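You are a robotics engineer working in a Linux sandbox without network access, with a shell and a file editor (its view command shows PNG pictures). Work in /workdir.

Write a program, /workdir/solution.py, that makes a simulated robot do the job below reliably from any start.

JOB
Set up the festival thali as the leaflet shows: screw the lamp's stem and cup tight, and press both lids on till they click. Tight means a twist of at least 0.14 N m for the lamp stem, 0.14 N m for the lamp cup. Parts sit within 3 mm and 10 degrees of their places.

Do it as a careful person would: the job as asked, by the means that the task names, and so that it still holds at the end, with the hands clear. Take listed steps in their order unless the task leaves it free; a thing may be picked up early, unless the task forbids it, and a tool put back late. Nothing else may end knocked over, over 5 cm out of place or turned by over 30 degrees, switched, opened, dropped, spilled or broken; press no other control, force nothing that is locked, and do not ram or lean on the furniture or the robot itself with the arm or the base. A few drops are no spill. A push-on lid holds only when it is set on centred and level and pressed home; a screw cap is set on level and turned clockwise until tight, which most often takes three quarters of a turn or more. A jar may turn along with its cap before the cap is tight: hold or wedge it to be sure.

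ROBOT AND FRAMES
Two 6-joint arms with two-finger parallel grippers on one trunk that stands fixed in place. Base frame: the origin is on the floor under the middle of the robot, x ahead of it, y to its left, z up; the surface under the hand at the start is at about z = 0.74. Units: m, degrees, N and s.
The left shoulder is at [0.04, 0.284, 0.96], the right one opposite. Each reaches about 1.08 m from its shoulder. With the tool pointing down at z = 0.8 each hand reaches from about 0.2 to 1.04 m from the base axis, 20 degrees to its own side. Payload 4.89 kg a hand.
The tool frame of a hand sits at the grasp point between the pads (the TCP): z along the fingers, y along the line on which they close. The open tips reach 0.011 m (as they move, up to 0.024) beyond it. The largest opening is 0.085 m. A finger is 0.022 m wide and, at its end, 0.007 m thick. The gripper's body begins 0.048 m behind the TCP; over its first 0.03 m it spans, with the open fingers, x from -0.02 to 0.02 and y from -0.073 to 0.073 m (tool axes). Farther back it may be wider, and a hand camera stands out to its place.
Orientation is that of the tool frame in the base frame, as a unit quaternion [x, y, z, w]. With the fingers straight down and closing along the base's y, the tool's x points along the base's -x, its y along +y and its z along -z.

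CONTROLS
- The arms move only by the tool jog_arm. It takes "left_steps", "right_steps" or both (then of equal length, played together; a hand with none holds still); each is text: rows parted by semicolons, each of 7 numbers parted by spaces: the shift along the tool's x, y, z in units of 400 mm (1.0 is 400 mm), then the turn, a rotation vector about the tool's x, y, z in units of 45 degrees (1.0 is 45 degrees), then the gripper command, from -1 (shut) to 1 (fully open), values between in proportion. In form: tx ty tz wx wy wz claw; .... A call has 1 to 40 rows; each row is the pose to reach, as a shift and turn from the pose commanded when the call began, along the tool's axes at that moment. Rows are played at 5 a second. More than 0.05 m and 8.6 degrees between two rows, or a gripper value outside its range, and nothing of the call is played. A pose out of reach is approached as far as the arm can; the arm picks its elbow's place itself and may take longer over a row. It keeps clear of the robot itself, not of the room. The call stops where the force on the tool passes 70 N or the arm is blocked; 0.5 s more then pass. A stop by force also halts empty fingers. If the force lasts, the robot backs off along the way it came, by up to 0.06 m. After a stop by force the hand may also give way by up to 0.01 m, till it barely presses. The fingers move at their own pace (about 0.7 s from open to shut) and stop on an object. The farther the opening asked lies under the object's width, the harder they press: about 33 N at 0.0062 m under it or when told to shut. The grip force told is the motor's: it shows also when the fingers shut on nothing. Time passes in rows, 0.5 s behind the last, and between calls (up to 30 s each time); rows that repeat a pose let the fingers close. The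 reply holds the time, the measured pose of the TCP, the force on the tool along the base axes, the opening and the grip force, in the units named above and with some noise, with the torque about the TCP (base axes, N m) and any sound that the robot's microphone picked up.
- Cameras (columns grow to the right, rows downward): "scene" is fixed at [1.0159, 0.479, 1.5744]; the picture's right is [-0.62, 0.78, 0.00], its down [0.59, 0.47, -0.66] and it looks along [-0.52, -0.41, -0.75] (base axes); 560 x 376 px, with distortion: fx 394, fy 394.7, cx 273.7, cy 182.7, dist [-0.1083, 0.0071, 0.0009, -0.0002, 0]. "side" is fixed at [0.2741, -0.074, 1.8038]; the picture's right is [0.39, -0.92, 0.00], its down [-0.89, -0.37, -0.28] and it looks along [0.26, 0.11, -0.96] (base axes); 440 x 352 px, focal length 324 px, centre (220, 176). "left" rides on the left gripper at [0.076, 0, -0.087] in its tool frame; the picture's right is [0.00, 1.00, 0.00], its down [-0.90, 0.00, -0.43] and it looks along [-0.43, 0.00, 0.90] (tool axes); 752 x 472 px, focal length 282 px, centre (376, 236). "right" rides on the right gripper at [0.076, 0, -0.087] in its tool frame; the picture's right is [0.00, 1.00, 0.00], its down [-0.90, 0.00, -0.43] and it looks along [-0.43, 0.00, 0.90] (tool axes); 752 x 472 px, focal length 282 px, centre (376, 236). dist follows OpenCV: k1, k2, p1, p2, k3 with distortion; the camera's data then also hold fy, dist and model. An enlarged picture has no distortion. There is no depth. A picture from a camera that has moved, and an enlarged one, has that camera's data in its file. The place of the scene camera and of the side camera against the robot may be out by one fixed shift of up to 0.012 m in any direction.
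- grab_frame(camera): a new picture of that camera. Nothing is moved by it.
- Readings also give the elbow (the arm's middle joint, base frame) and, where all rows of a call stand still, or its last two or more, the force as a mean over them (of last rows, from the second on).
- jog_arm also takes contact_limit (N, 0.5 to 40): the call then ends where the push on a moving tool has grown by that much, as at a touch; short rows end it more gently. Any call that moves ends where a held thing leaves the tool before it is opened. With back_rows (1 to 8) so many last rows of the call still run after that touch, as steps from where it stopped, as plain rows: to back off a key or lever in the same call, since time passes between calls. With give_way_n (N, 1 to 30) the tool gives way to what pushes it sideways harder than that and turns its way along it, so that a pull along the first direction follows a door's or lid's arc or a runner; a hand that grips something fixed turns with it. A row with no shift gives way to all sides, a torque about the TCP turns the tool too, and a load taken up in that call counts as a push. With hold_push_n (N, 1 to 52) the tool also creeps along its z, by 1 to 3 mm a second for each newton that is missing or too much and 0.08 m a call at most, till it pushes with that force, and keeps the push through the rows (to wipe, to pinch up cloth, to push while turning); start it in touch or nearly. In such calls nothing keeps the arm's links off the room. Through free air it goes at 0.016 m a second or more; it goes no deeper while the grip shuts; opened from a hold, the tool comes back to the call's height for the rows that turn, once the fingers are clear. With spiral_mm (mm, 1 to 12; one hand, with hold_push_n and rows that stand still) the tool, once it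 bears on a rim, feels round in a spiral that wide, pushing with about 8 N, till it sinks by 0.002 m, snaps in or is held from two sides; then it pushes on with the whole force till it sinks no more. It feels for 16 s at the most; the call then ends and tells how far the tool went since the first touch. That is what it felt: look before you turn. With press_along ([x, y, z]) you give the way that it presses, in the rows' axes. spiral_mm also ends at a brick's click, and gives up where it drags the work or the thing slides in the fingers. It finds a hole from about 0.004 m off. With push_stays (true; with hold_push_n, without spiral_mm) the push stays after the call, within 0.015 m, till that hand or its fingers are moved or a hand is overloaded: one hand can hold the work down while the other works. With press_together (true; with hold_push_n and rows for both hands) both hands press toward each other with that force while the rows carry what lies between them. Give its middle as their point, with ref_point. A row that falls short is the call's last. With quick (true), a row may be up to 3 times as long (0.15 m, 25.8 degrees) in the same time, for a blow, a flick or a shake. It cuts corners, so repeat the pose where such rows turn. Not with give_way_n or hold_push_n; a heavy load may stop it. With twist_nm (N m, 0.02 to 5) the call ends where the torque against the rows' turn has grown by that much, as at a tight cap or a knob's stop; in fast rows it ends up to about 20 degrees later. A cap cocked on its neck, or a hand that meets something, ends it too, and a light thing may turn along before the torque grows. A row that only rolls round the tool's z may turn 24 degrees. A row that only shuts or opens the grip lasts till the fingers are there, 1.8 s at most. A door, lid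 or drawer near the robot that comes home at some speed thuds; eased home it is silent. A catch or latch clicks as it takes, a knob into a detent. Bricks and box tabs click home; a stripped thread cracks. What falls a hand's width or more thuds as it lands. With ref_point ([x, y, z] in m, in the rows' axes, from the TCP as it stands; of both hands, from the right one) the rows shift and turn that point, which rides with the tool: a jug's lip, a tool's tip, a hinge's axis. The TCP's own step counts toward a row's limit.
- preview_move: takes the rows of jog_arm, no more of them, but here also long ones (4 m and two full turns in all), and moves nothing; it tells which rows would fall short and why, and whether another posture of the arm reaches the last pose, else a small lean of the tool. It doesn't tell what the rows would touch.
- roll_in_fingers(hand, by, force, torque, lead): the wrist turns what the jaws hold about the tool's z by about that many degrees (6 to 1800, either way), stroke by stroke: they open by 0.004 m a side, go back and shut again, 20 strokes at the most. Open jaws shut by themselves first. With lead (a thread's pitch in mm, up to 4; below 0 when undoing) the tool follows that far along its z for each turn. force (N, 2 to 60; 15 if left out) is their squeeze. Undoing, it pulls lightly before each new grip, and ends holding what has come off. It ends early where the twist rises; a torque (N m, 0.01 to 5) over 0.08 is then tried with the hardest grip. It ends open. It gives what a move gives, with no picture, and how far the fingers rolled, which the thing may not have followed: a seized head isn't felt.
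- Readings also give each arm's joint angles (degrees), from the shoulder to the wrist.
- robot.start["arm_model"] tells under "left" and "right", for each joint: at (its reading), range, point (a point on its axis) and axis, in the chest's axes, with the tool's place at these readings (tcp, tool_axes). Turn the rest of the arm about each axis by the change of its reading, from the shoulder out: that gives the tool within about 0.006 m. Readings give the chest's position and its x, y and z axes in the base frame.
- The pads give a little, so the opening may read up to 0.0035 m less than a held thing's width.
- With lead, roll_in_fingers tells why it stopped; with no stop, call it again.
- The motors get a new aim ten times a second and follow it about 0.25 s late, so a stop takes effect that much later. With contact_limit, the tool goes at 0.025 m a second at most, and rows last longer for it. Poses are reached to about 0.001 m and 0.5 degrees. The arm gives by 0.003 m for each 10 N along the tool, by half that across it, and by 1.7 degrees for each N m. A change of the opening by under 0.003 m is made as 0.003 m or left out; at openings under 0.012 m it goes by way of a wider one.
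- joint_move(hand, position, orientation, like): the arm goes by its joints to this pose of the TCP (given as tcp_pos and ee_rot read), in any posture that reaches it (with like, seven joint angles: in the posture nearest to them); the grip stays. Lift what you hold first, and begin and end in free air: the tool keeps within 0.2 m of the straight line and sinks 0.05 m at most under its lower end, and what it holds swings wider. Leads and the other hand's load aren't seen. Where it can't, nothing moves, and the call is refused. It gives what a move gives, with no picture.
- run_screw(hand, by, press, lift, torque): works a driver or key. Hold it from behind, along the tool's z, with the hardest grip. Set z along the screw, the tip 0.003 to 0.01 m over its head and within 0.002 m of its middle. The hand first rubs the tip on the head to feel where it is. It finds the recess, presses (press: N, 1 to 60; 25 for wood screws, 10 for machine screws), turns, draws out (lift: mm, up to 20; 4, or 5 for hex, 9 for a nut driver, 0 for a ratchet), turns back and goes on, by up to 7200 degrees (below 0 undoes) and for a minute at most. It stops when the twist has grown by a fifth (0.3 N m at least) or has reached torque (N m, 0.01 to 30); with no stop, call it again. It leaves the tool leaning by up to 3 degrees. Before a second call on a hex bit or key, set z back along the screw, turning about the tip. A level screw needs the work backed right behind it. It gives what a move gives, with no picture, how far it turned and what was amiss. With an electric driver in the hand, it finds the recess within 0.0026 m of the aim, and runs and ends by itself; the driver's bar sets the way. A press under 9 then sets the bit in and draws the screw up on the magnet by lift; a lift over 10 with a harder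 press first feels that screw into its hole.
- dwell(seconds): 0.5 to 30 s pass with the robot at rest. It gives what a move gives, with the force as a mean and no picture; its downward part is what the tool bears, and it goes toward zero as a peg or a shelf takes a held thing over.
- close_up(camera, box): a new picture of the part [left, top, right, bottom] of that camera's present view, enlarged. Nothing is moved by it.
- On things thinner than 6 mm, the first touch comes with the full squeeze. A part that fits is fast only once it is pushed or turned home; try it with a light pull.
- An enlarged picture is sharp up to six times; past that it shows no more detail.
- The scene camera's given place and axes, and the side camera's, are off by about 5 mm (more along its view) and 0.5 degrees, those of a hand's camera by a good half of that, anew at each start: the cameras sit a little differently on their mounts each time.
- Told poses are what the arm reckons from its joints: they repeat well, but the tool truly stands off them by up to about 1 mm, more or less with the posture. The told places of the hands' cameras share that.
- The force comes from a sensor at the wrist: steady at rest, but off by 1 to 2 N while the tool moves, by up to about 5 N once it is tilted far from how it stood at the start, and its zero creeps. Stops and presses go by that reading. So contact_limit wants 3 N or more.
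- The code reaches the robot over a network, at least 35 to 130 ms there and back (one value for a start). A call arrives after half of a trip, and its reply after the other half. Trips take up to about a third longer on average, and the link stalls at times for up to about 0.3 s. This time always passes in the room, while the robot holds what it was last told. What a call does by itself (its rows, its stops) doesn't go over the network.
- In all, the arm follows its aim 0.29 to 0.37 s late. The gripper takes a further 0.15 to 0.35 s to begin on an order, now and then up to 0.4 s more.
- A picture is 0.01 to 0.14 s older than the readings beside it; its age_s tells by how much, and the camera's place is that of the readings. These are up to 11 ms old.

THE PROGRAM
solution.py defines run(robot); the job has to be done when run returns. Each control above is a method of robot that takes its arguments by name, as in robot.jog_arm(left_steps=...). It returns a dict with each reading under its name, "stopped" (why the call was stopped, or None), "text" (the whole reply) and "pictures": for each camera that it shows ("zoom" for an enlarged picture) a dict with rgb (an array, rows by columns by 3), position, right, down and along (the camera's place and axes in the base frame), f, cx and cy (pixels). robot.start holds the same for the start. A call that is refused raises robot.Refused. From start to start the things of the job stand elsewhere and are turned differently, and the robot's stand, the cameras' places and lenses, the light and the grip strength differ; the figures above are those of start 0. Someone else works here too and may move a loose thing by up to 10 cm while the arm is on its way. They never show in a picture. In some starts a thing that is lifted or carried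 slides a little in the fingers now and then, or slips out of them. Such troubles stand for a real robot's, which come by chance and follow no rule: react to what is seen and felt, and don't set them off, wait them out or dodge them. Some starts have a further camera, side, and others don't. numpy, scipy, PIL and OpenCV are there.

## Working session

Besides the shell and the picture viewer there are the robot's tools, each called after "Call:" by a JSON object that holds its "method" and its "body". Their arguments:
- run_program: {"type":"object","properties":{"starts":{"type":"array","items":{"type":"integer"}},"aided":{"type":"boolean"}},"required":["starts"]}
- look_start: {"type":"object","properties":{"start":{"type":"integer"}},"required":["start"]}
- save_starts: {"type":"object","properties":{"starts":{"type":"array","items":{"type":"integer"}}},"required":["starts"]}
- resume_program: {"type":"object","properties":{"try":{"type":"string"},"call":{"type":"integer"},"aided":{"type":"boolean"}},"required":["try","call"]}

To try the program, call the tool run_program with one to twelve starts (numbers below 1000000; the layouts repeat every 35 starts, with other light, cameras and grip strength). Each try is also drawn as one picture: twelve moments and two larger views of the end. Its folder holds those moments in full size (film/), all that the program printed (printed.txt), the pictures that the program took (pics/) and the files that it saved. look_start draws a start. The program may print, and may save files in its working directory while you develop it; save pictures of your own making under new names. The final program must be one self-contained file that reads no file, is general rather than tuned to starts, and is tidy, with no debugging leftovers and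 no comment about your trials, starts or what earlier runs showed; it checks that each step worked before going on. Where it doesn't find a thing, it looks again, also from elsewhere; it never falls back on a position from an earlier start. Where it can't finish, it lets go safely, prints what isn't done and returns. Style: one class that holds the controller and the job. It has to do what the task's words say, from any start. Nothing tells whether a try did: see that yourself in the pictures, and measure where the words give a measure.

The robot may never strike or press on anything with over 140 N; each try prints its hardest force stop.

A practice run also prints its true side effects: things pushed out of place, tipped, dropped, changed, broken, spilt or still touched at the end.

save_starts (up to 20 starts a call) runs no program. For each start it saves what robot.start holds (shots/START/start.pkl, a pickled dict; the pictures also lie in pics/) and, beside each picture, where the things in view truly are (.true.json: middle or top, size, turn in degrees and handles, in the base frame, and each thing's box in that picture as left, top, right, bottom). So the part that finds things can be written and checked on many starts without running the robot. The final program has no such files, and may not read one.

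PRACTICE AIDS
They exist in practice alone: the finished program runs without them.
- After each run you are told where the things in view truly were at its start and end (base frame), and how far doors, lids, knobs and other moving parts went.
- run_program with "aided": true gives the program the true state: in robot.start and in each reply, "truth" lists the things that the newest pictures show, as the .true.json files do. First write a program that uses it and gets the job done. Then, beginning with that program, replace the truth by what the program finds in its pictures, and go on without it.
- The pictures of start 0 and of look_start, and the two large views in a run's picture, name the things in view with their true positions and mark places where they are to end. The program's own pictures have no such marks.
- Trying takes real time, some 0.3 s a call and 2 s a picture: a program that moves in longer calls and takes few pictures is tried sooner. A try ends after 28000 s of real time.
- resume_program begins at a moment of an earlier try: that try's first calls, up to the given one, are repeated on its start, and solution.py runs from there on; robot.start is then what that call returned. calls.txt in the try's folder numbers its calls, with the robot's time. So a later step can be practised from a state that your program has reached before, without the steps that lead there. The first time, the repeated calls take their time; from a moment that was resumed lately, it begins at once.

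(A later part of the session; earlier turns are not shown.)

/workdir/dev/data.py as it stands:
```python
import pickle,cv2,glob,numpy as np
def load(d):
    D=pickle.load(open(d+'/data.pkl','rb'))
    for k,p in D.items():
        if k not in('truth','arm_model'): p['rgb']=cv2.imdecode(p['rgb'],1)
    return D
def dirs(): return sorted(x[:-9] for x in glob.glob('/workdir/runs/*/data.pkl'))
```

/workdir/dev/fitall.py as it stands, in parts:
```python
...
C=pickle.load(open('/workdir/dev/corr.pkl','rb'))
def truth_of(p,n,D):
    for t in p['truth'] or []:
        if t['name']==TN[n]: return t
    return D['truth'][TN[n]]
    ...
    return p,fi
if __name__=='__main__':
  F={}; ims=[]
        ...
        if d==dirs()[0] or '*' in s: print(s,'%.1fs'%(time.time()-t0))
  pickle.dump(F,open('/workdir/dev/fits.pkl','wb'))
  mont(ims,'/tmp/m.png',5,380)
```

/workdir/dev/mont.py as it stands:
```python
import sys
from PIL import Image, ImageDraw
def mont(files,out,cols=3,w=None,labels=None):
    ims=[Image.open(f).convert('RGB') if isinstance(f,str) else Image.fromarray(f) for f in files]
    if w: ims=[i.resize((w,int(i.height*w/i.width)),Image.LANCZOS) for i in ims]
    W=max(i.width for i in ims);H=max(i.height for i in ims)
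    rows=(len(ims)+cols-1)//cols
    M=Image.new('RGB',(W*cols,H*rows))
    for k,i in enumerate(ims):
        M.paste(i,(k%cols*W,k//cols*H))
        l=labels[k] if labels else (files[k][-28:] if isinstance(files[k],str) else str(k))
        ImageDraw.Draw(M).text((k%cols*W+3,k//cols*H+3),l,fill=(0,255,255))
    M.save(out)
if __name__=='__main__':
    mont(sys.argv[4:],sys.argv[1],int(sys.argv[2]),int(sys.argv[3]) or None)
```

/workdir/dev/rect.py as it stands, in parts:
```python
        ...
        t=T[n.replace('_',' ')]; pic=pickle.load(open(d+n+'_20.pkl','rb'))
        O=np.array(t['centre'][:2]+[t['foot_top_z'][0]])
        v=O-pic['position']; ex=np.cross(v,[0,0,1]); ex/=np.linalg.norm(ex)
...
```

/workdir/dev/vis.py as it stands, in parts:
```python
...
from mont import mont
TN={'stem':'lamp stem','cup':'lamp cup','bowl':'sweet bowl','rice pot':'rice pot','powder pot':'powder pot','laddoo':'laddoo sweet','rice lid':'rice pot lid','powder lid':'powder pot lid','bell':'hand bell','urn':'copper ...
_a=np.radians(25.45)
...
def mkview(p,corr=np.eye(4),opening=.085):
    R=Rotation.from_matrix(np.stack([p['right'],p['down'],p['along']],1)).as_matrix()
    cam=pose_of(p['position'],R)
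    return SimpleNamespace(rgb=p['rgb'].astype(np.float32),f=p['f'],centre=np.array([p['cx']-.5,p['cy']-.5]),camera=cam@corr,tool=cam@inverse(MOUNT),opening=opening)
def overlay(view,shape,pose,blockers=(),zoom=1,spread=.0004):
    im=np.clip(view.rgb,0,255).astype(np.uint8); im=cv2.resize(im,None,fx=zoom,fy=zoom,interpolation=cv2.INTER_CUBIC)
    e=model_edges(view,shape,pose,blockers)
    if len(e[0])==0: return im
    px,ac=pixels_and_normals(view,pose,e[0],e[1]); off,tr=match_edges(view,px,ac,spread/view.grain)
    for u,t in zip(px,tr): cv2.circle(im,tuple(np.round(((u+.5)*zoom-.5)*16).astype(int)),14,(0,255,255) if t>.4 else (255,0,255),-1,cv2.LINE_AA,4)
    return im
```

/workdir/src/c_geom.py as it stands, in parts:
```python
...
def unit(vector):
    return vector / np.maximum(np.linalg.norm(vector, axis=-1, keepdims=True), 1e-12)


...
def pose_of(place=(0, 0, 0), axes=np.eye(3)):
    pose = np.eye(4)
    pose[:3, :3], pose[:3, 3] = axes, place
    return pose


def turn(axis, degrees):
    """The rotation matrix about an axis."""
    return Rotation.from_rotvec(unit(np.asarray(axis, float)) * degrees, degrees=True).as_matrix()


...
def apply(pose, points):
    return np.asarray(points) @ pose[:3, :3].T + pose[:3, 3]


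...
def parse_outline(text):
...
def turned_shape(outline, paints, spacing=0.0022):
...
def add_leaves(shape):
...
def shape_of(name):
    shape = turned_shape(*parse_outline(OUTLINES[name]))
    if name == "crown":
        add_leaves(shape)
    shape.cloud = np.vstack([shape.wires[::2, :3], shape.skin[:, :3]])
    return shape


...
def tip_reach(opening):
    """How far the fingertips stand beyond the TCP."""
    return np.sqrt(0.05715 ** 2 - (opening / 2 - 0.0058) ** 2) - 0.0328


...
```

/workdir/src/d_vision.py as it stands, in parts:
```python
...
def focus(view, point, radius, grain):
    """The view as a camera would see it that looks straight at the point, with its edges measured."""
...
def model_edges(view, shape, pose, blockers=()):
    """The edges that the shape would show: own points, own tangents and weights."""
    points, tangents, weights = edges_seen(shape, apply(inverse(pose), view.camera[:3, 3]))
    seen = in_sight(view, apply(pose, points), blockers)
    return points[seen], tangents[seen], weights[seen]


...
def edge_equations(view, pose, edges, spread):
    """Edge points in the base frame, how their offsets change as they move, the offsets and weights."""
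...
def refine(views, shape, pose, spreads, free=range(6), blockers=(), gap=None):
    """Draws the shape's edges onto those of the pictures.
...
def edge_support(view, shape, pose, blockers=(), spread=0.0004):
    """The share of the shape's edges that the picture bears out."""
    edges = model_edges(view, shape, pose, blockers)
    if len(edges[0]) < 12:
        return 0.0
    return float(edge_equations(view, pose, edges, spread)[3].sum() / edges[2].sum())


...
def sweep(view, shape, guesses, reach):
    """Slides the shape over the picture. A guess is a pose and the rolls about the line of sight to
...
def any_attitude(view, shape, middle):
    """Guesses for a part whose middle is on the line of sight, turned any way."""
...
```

View /tmp/m.png

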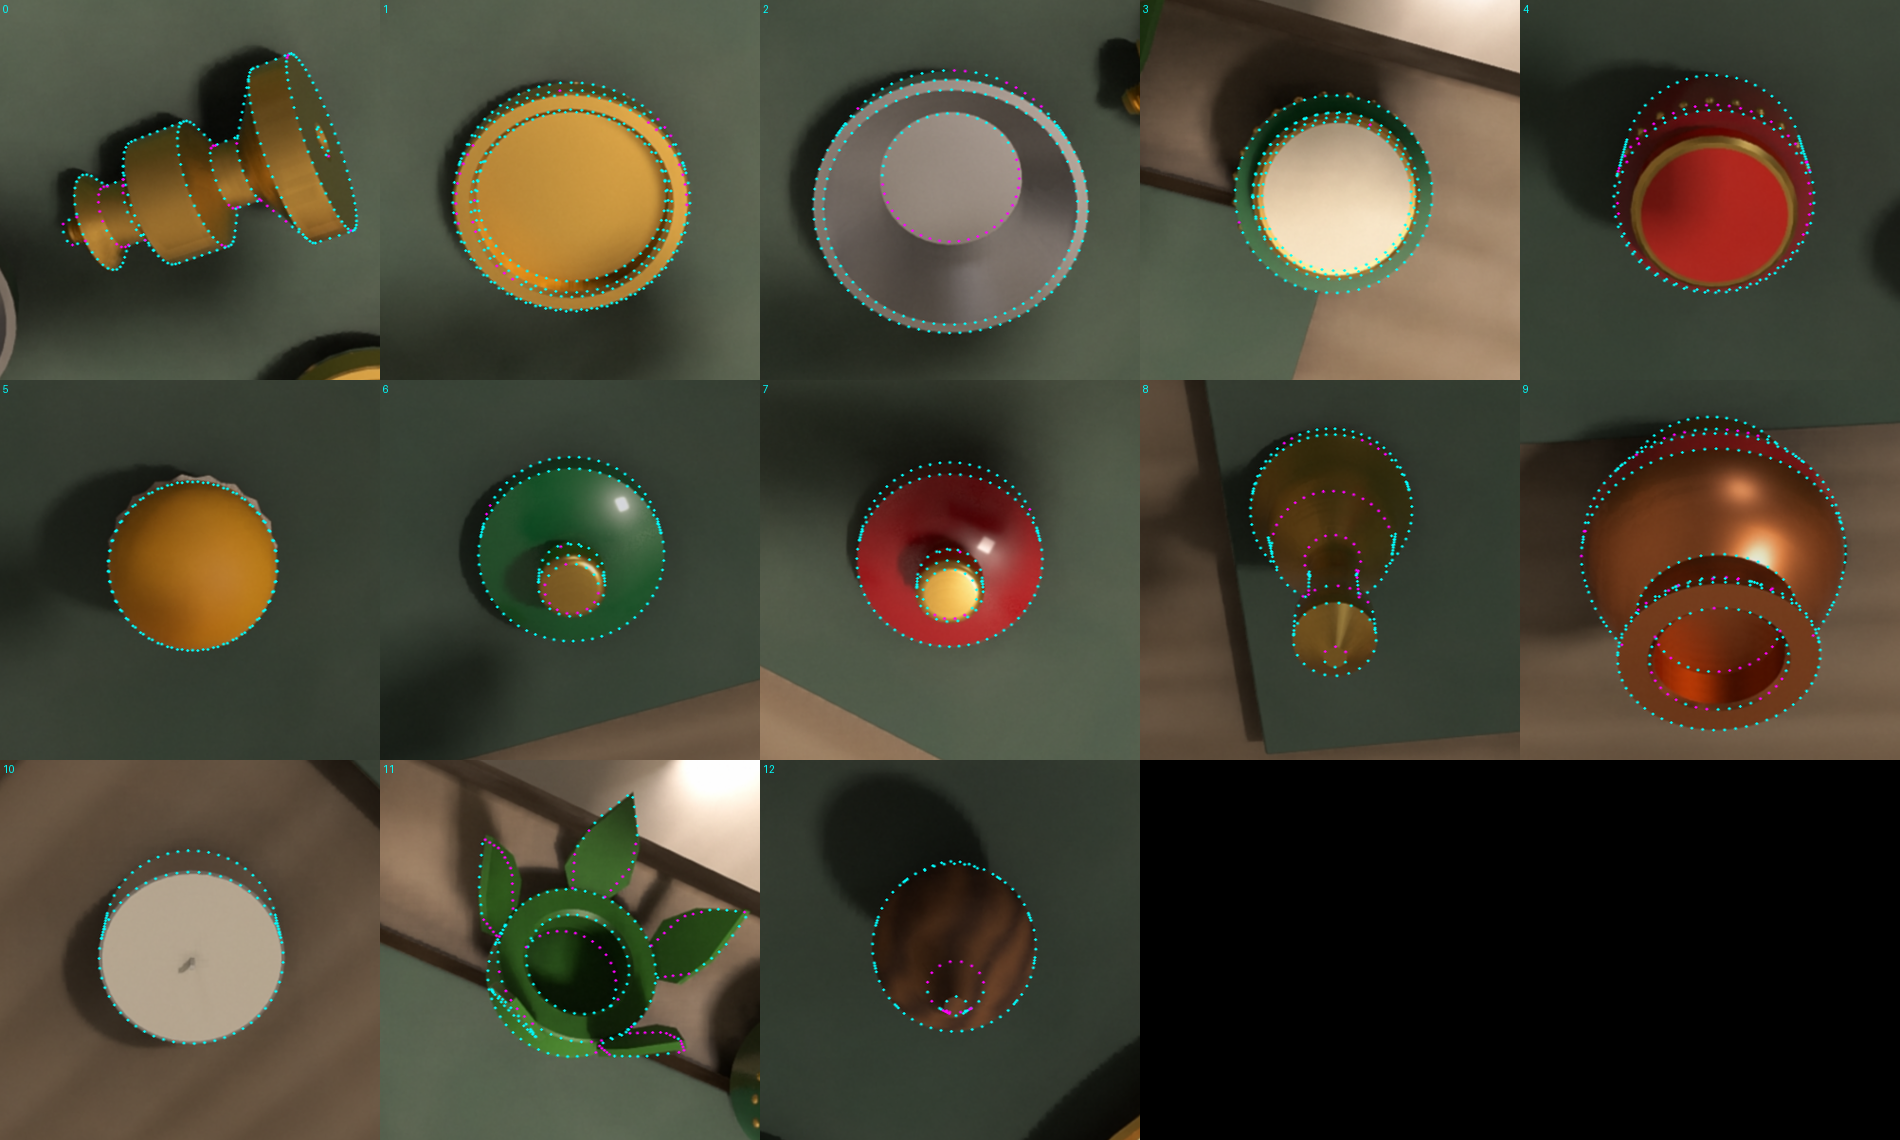

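```bash
cd /workdir/dev; cat > prof.py <<'E'
from vis import *
from fitall import truth_of,C
def items(n):
    out=[]; sh=shape_of(n)
    for d in dirs():
        D=load(d); p=D.get('near_'+TN[n])
        if p is None: continue
        t=truth_of(p,n,D)
        if t['tilt'] and n!='stem': continue
        v=mkview(p,C[d,p['hand']]); c=np.array(t['centre'])
        if n=='stem':
            pose=pickle.load(open('fits.pkl','rb'))[d,'near_',n][0]; out.append([focus(v,c,.045,.00018),pose,range(6)]); continue
        f=focus(v,c,.045,.00018); co=focus(v,c,.05,.0006)
        g=[(pose_of([c[0],c[1],t['foot_top_z'][0]],turn(UP,a)),[0]) for a in (range(0,72,6) if n=='crown' else [0])]
        pose=sweep(co,sh,g,.004)[0][1]; pose[2,3]=t['foot_top_z'][0]
        out.append([f,refine([co],sh,pose,(.001,.0006),free=(0,1,5)),(0,1,5)])
    T=pickle.load(open('/workdir/runs/005_start21/truth.pkl','rb')); nn=TN[n].replace(' ','_'); t=T[TN[n]]; c=np.array(t['centre'])
    fs=[('/workdir/runs/005_start21/%s_%d.pkl'%(nn,e)) for e in (85,50,20)]+glob.glob('/workdir/runs/006_start21/%s_[sb]*.pkl'%nn)
    for fn in fs:
        p=pickle.load(open(fn,'rb')); v=mkview(p); cc=c; bl=None
        if 'held' in p:
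            if n=='bowl': continue
            G={'cup':(.048,.008),'powder lid':(.0135,.016),'rice pot':(.04,.012),'crown':(.05,.006),'tea light':(.038,.004),'urn':(.056,.02),'coconut':(.035,.018),'bell':(.015,.058),'laddoo':(.036,.012)}[n]
            tool=pose_of(*p['held']); v.tool=tool; v.opening=p['width']
            base=tool@pose_of([0,0,G[1]+tip_reach(G[0])],turn((0,1,0),180)); cc=apply(base,sh.middle)
        else: base=pose_of([c[0],c[1],t['foot_top_z'][0]])
        co=focus(v,cc,.055,.0006)
        g=any_attitude(co,sh,cc) if n=='stem' else [(base@pose_of(axes=turn(UP,a)),[0]) for a in (range(0,72,6) if n=='crown' else [0])]
        pose=sweep(co,sh,g,.008)[0][1]
        pose=refine([co],sh,pose,(.0015,.001,.0006),free=range(6) if n in('stem','crown') else (0,1,2))
        out.append([focus(v,apply(pose,sh.middle),max(.033,sh.height*.6),.00015),pose,range(6) if n not in('laddoo','coconut') else (0,1,2)])
    return out
def text(o,paints):
    s='';last=None
    for k,(r,z) in enumerate(o*1e3):
        if k<len(paints) and paints[k]!=last: last=paints[k]; s+=PAINTS[last]+' '
        s+='%g,%g '%(round(r,1),round(z,1))
    return s
def optimise(names,rounds=6):
    I=sum([items(n) for n in names],[]); n=names[0]
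    o0,paints=parse_outline(OUTLINES[n]); o=o0.copy(); K=len(o)
    for it in range(rounds+1):
        sh=turned_shape(o,paints)
        if n=='crown': add_leaves(sh)
        for x in I: x[1]=refine([x[0]],sh,x[1],(.0004,),free=x[2])
        if it==rounds: break
        A=np.eye(2*K)*3.; b=3.*(o0-o).ravel()
        for k in range(K-1):   # keep level and plumb stretches so
            for j in (0,1):
                if abs(o0[k,j]-o0[k+1,j])<1e-7:
                    r=np.zeros(2*K); r[2*k+j]=1; r[2*k+2+j]=-1; A+=np.outer(r,r)*1e4; b-=r*1e4*(r@o.ravel())
        for k in range(K):
            for j in (0,1):
                if o0[k,j]==0: A[2*k+j,2*k+j]+=1e6
        for v,pose,free in I:
            e=model_edges(v,sh,pose); w,s,off,wt=edge_equations(v,pose,e,.0005 if it<3 else .0003)
            q=np.column_stack([np.hypot(e[0][:,0],e[0][:,1]),e[0][:,2]]); rad=unit(e[0]*(1,1,0))@pose[:3,:3].T
            d=np.diff(o,axis=0); tt=np.clip(((q[:,None]-o[:-1])*d).sum(2)/(d*d).sum(1),0,1)
            dist=np.linalg.norm(o[:-1]+tt[...,None]*d-q[:,None],axis=2); k=dist.argmin(1); i=np.arange(len(q)); t=tt[i,k]; on=dist[i,k]<1e-5
            J=np.zeros((len(q),K,2)); g=np.column_stack([(s*rad).sum(1),s@pose[:3,2]])*on[:,None]
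            J[i,k]+=g*(1-t)[:,None]; J[i,k+1]+=g*t[:,None]; J=J.reshape(len(q),-1)
            P=np.hstack([s,np.cross(w-apply(pose,sh.middle),s)*40])[:,list(free)]
            W=wt[:,None]; Pi=np.linalg.inv(P.T@(P*W)+np.eye(P.shape[1])*.01); JP=J.T@(P*W)
            A+=J.T@(J*W)-JP@Pi@JP.T; b+=J.T@(off*wt)-JP@Pi@(P.T@(off*wt))
        o=o+np.linalg.solve(A,b).reshape(K,2); o[o0==0]=0
    print(n,':',text(o,paints),np.round([edge_support(x[0],sh,x[1]) for x in I],2).mean())
    return I,sh
if __name__=='__main__':
    ims=[]
    for n in sys.argv[1:]:
        I,sh=optimise({'rice pot':['rice pot','powder pot'],'powder lid':['powder lid','rice lid']}.get(n,[n]))
        sel=[x for x in I if x[0].grain==.00015][1:4]
        ims+=[overlay(x[0],sh,x[1]) for x in sel[:2]]
    mont(ims,'/tmp/m.png',6,320)
E
python3 prof.py stem cup bowl "rice pot" laddoo "powder lid" bell urn "tea light" crown coconut
```

```text
stem : brass 0,9 3.4,9 3.4,0 18.9,0 18.9,8.1 7,15.8 7,22.2 13.9,26.1 13.9,38.3 7,42.2 7,48.3 11,52.3 2.8,52.3 2.8,60 0,60  0.8355555555555556
cup : brass 0,9 3.2,9 3.2,0 11.9,0 14.4,3.2 22.9,9.1 23.8,12.1 23.8,18.3 23.5,19.1 20.5,19.1 19.6,17.9 19.6,13.1 0,13.1  0.8879999999999999
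bowl : steel 0,0 19.8,0 19.8,6.9 26.3,12.2 27.5,22.4 25.3,22.4 15.5,4.3 0,4.3  0.8987499999999999
rice pot : green 0,0 19,0 19.8,0.9 19.8,26 brass 16.4,26 16.4,30.8 15.4,32.1 white 14.4,32.1 0,32.1  0.8894117647058825
laddoo : paper 0,0 13.4,0 18.2,13 orange 17.1,13 17.7,18.6 17,23 15.2,27.2 12.5,30.8 8.8,33.6 4.6,35.4 0,36  0.8310000000000001
powder lid : red 0,7 16.7,7 16.7,0.9 17.8,0 19.9,0 19.9,8.8 10.7,13.3 brass 5.2,13.1 5.2,17 6.8,17.9 6.8,24.5 5.6,26 0,26  0.813529411764706
bell : brass 0,0 19.8,0 19.8,5.3 15.3,13.9 13.4,27.7 5.8,34.9 4.9,40 4.9,60 7.5,62.9 7.5,69.5 2,75.8 0,75.8  0.7666666666666666
urn : copper 0,0 19.6,0 19.6,7.9 23.4,12.4 25.9,17.1 red 28.1,21.6 copper 28.1,27.7 26.6,32.3 24.4,37.3 20.7,42 15.9,45.8 15.9,53 19,57.5 19,57.7 13.3,57.7 12.5,48.1 0,48.1  0.852
tea light : steel 0,0 18.9,0 white 18.9,15.7 0,15.7  0.89125
crown : leaf 0,0 11.9,0 11.9,8.5 17.7,8.5 17.7,19 11.3,19 11.3,10.1 0,10.1  0.6100000000000001
coconut : brown 0,0 10.7,0 10.7,9.1 14.1,12.8 16.2,17.4 17.2,21.9 17.3,26.5 16.4,30.9 14.6,35.1 12,38.8 8.4,42.4 5.9,45.2 2,52.9 0,52.9  0.8859999999999999
```

View /tmp/m.png

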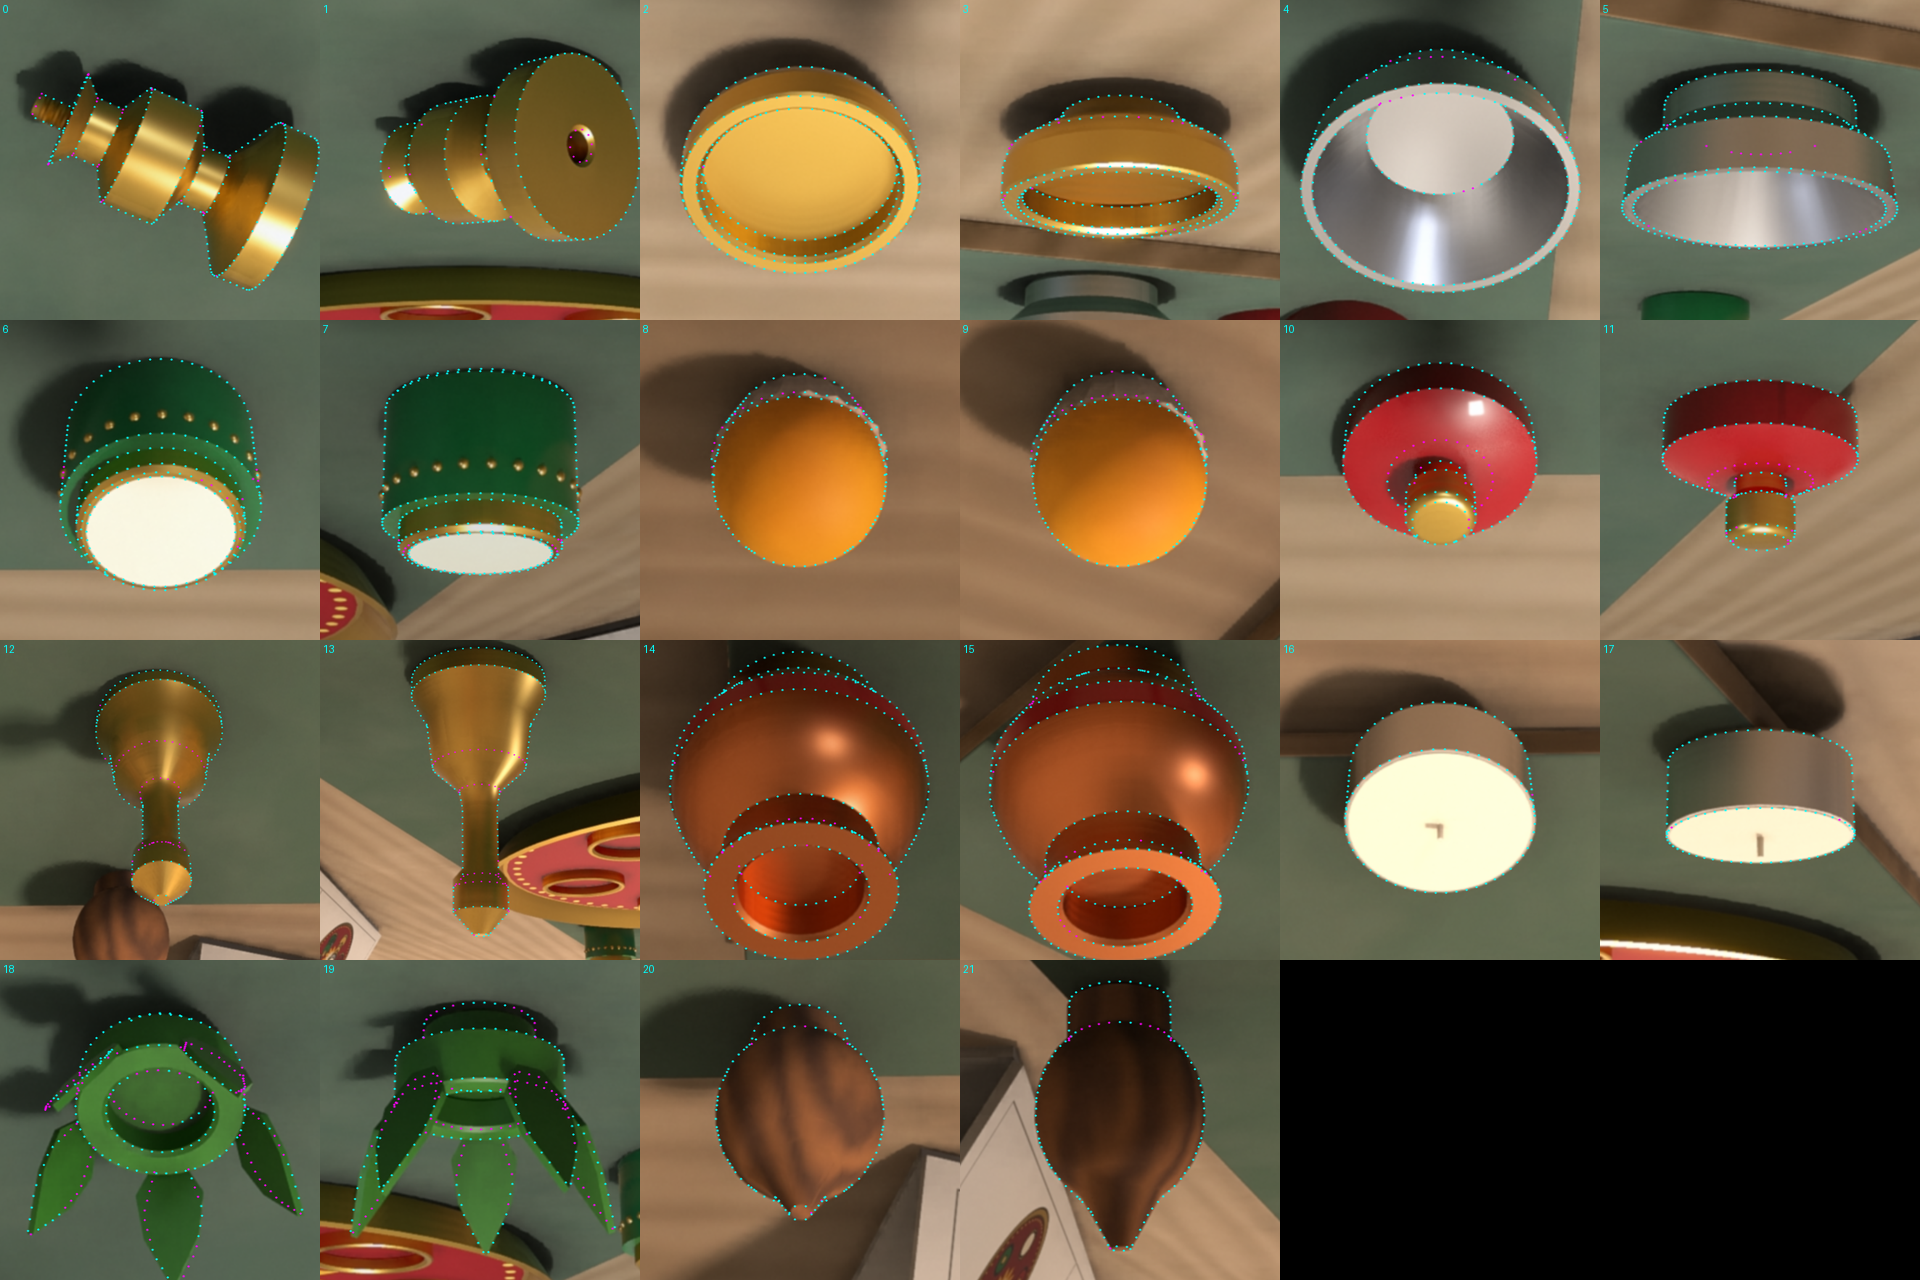

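```bash
cd /workdir && ls -la . src dev runs
```

```text
.:
total 44
drwxr-xr-x  8 agent agent 4096 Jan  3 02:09 .
drwxr-xr-x 22 root  root  4096 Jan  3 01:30 ..
drwxr-xr-x  2 agent agent 4096 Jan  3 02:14 dev
drwxr-xr-x  2 agent agent 4096 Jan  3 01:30 pics
drwxr-xr-x 12 agent agent 4096 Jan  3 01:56 runs
drwxr-xr-x 42 agent agent 4096 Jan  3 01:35 shots
-rw-r--r--  1 agent agent 4125 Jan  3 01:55 solution.py
drwxr-xr-x  2 agent agent 4096 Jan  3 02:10 src
drwxr-xr-x  3 agent agent 4096 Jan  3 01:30 start0

dev:
total 92
drwxr-xr-x 2 agent agent  4096 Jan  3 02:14 .
drwxr-xr-x 8 agent agent  4096 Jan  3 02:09 ..
-rw-r--r-- 1 agent agent   851 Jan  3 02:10 cal.py
-rw-r--r-- 1 agent agent  2281 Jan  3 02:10 corr.pkl
-rw-r--r-- 1 agent agent   288 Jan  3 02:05 data.py
-rw-r--r-- 1 agent agent  1484 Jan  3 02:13 fitall.py
-rw-r--r-- 1 agent agent 36540 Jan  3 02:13 fits.pkl
-rw-r--r-- 1 agent agent  2058 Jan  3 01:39 lib.py
-rw-r--r-- 1 agent agent   761 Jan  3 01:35 mont.py
-rw-r--r-- 1 agent agent  4451 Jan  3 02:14 prof.py
-rw-r--r-- 1 agent agent  1338 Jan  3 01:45 rect.py
-rw-r--r-- 1 agent agent  1695 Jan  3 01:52 rect2.py
-rw-r--r-- 1 agent agent   933 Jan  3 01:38 summ.py
-rw-r--r-- 1 agent agent  1461 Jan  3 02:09 vis.py

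runs:
total 48
drwxr-xr-x 12 agent agent 4096 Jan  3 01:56 .
drwxr-xr-x  8 agent agent 4096 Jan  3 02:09 ..
drwxr-xr-x  4 agent agent 4096 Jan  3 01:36 003_start0
drwxr-xr-x  4 agent agent 4096 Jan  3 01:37 004_start0
drwxr-xr-x  4 agent agent 4096 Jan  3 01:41 005_start21
drwxr-xr-x  4 agent agent 4096 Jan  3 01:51 006_start21
drwxr-xr-x  4 agent agent 4096 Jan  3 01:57 007_start37
drwxr-xr-x  4 agent agent 4096 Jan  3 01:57 007_start38
drwxr-xr-x  4 agent agent 4096 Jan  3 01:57 007_start44
drwxr-xr-x  4 agent agent 4096 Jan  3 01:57 007_start45
drwxr-xr-x  4 agent agent 4096 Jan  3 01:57 007_start63
drwxr-xr-x  4 agent agent 4096 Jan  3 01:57 007_start69

src:
total 40
drwxr-xr-x 2 agent agent  4096 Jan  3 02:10 .
drwxr-xr-x 8 agent agent  4096 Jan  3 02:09 ..
-rw-r--r-- 1 agent agent   707 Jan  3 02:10 a_head.py
-rw-r--r-- 1 agent agent  2138 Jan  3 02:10 b_parts.py
-rw-r--r-- 1 agent agent 11373 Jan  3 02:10 c_geom.py
-rw-r--r-- 1 agent agent 11688 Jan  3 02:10 d_vision.py
```

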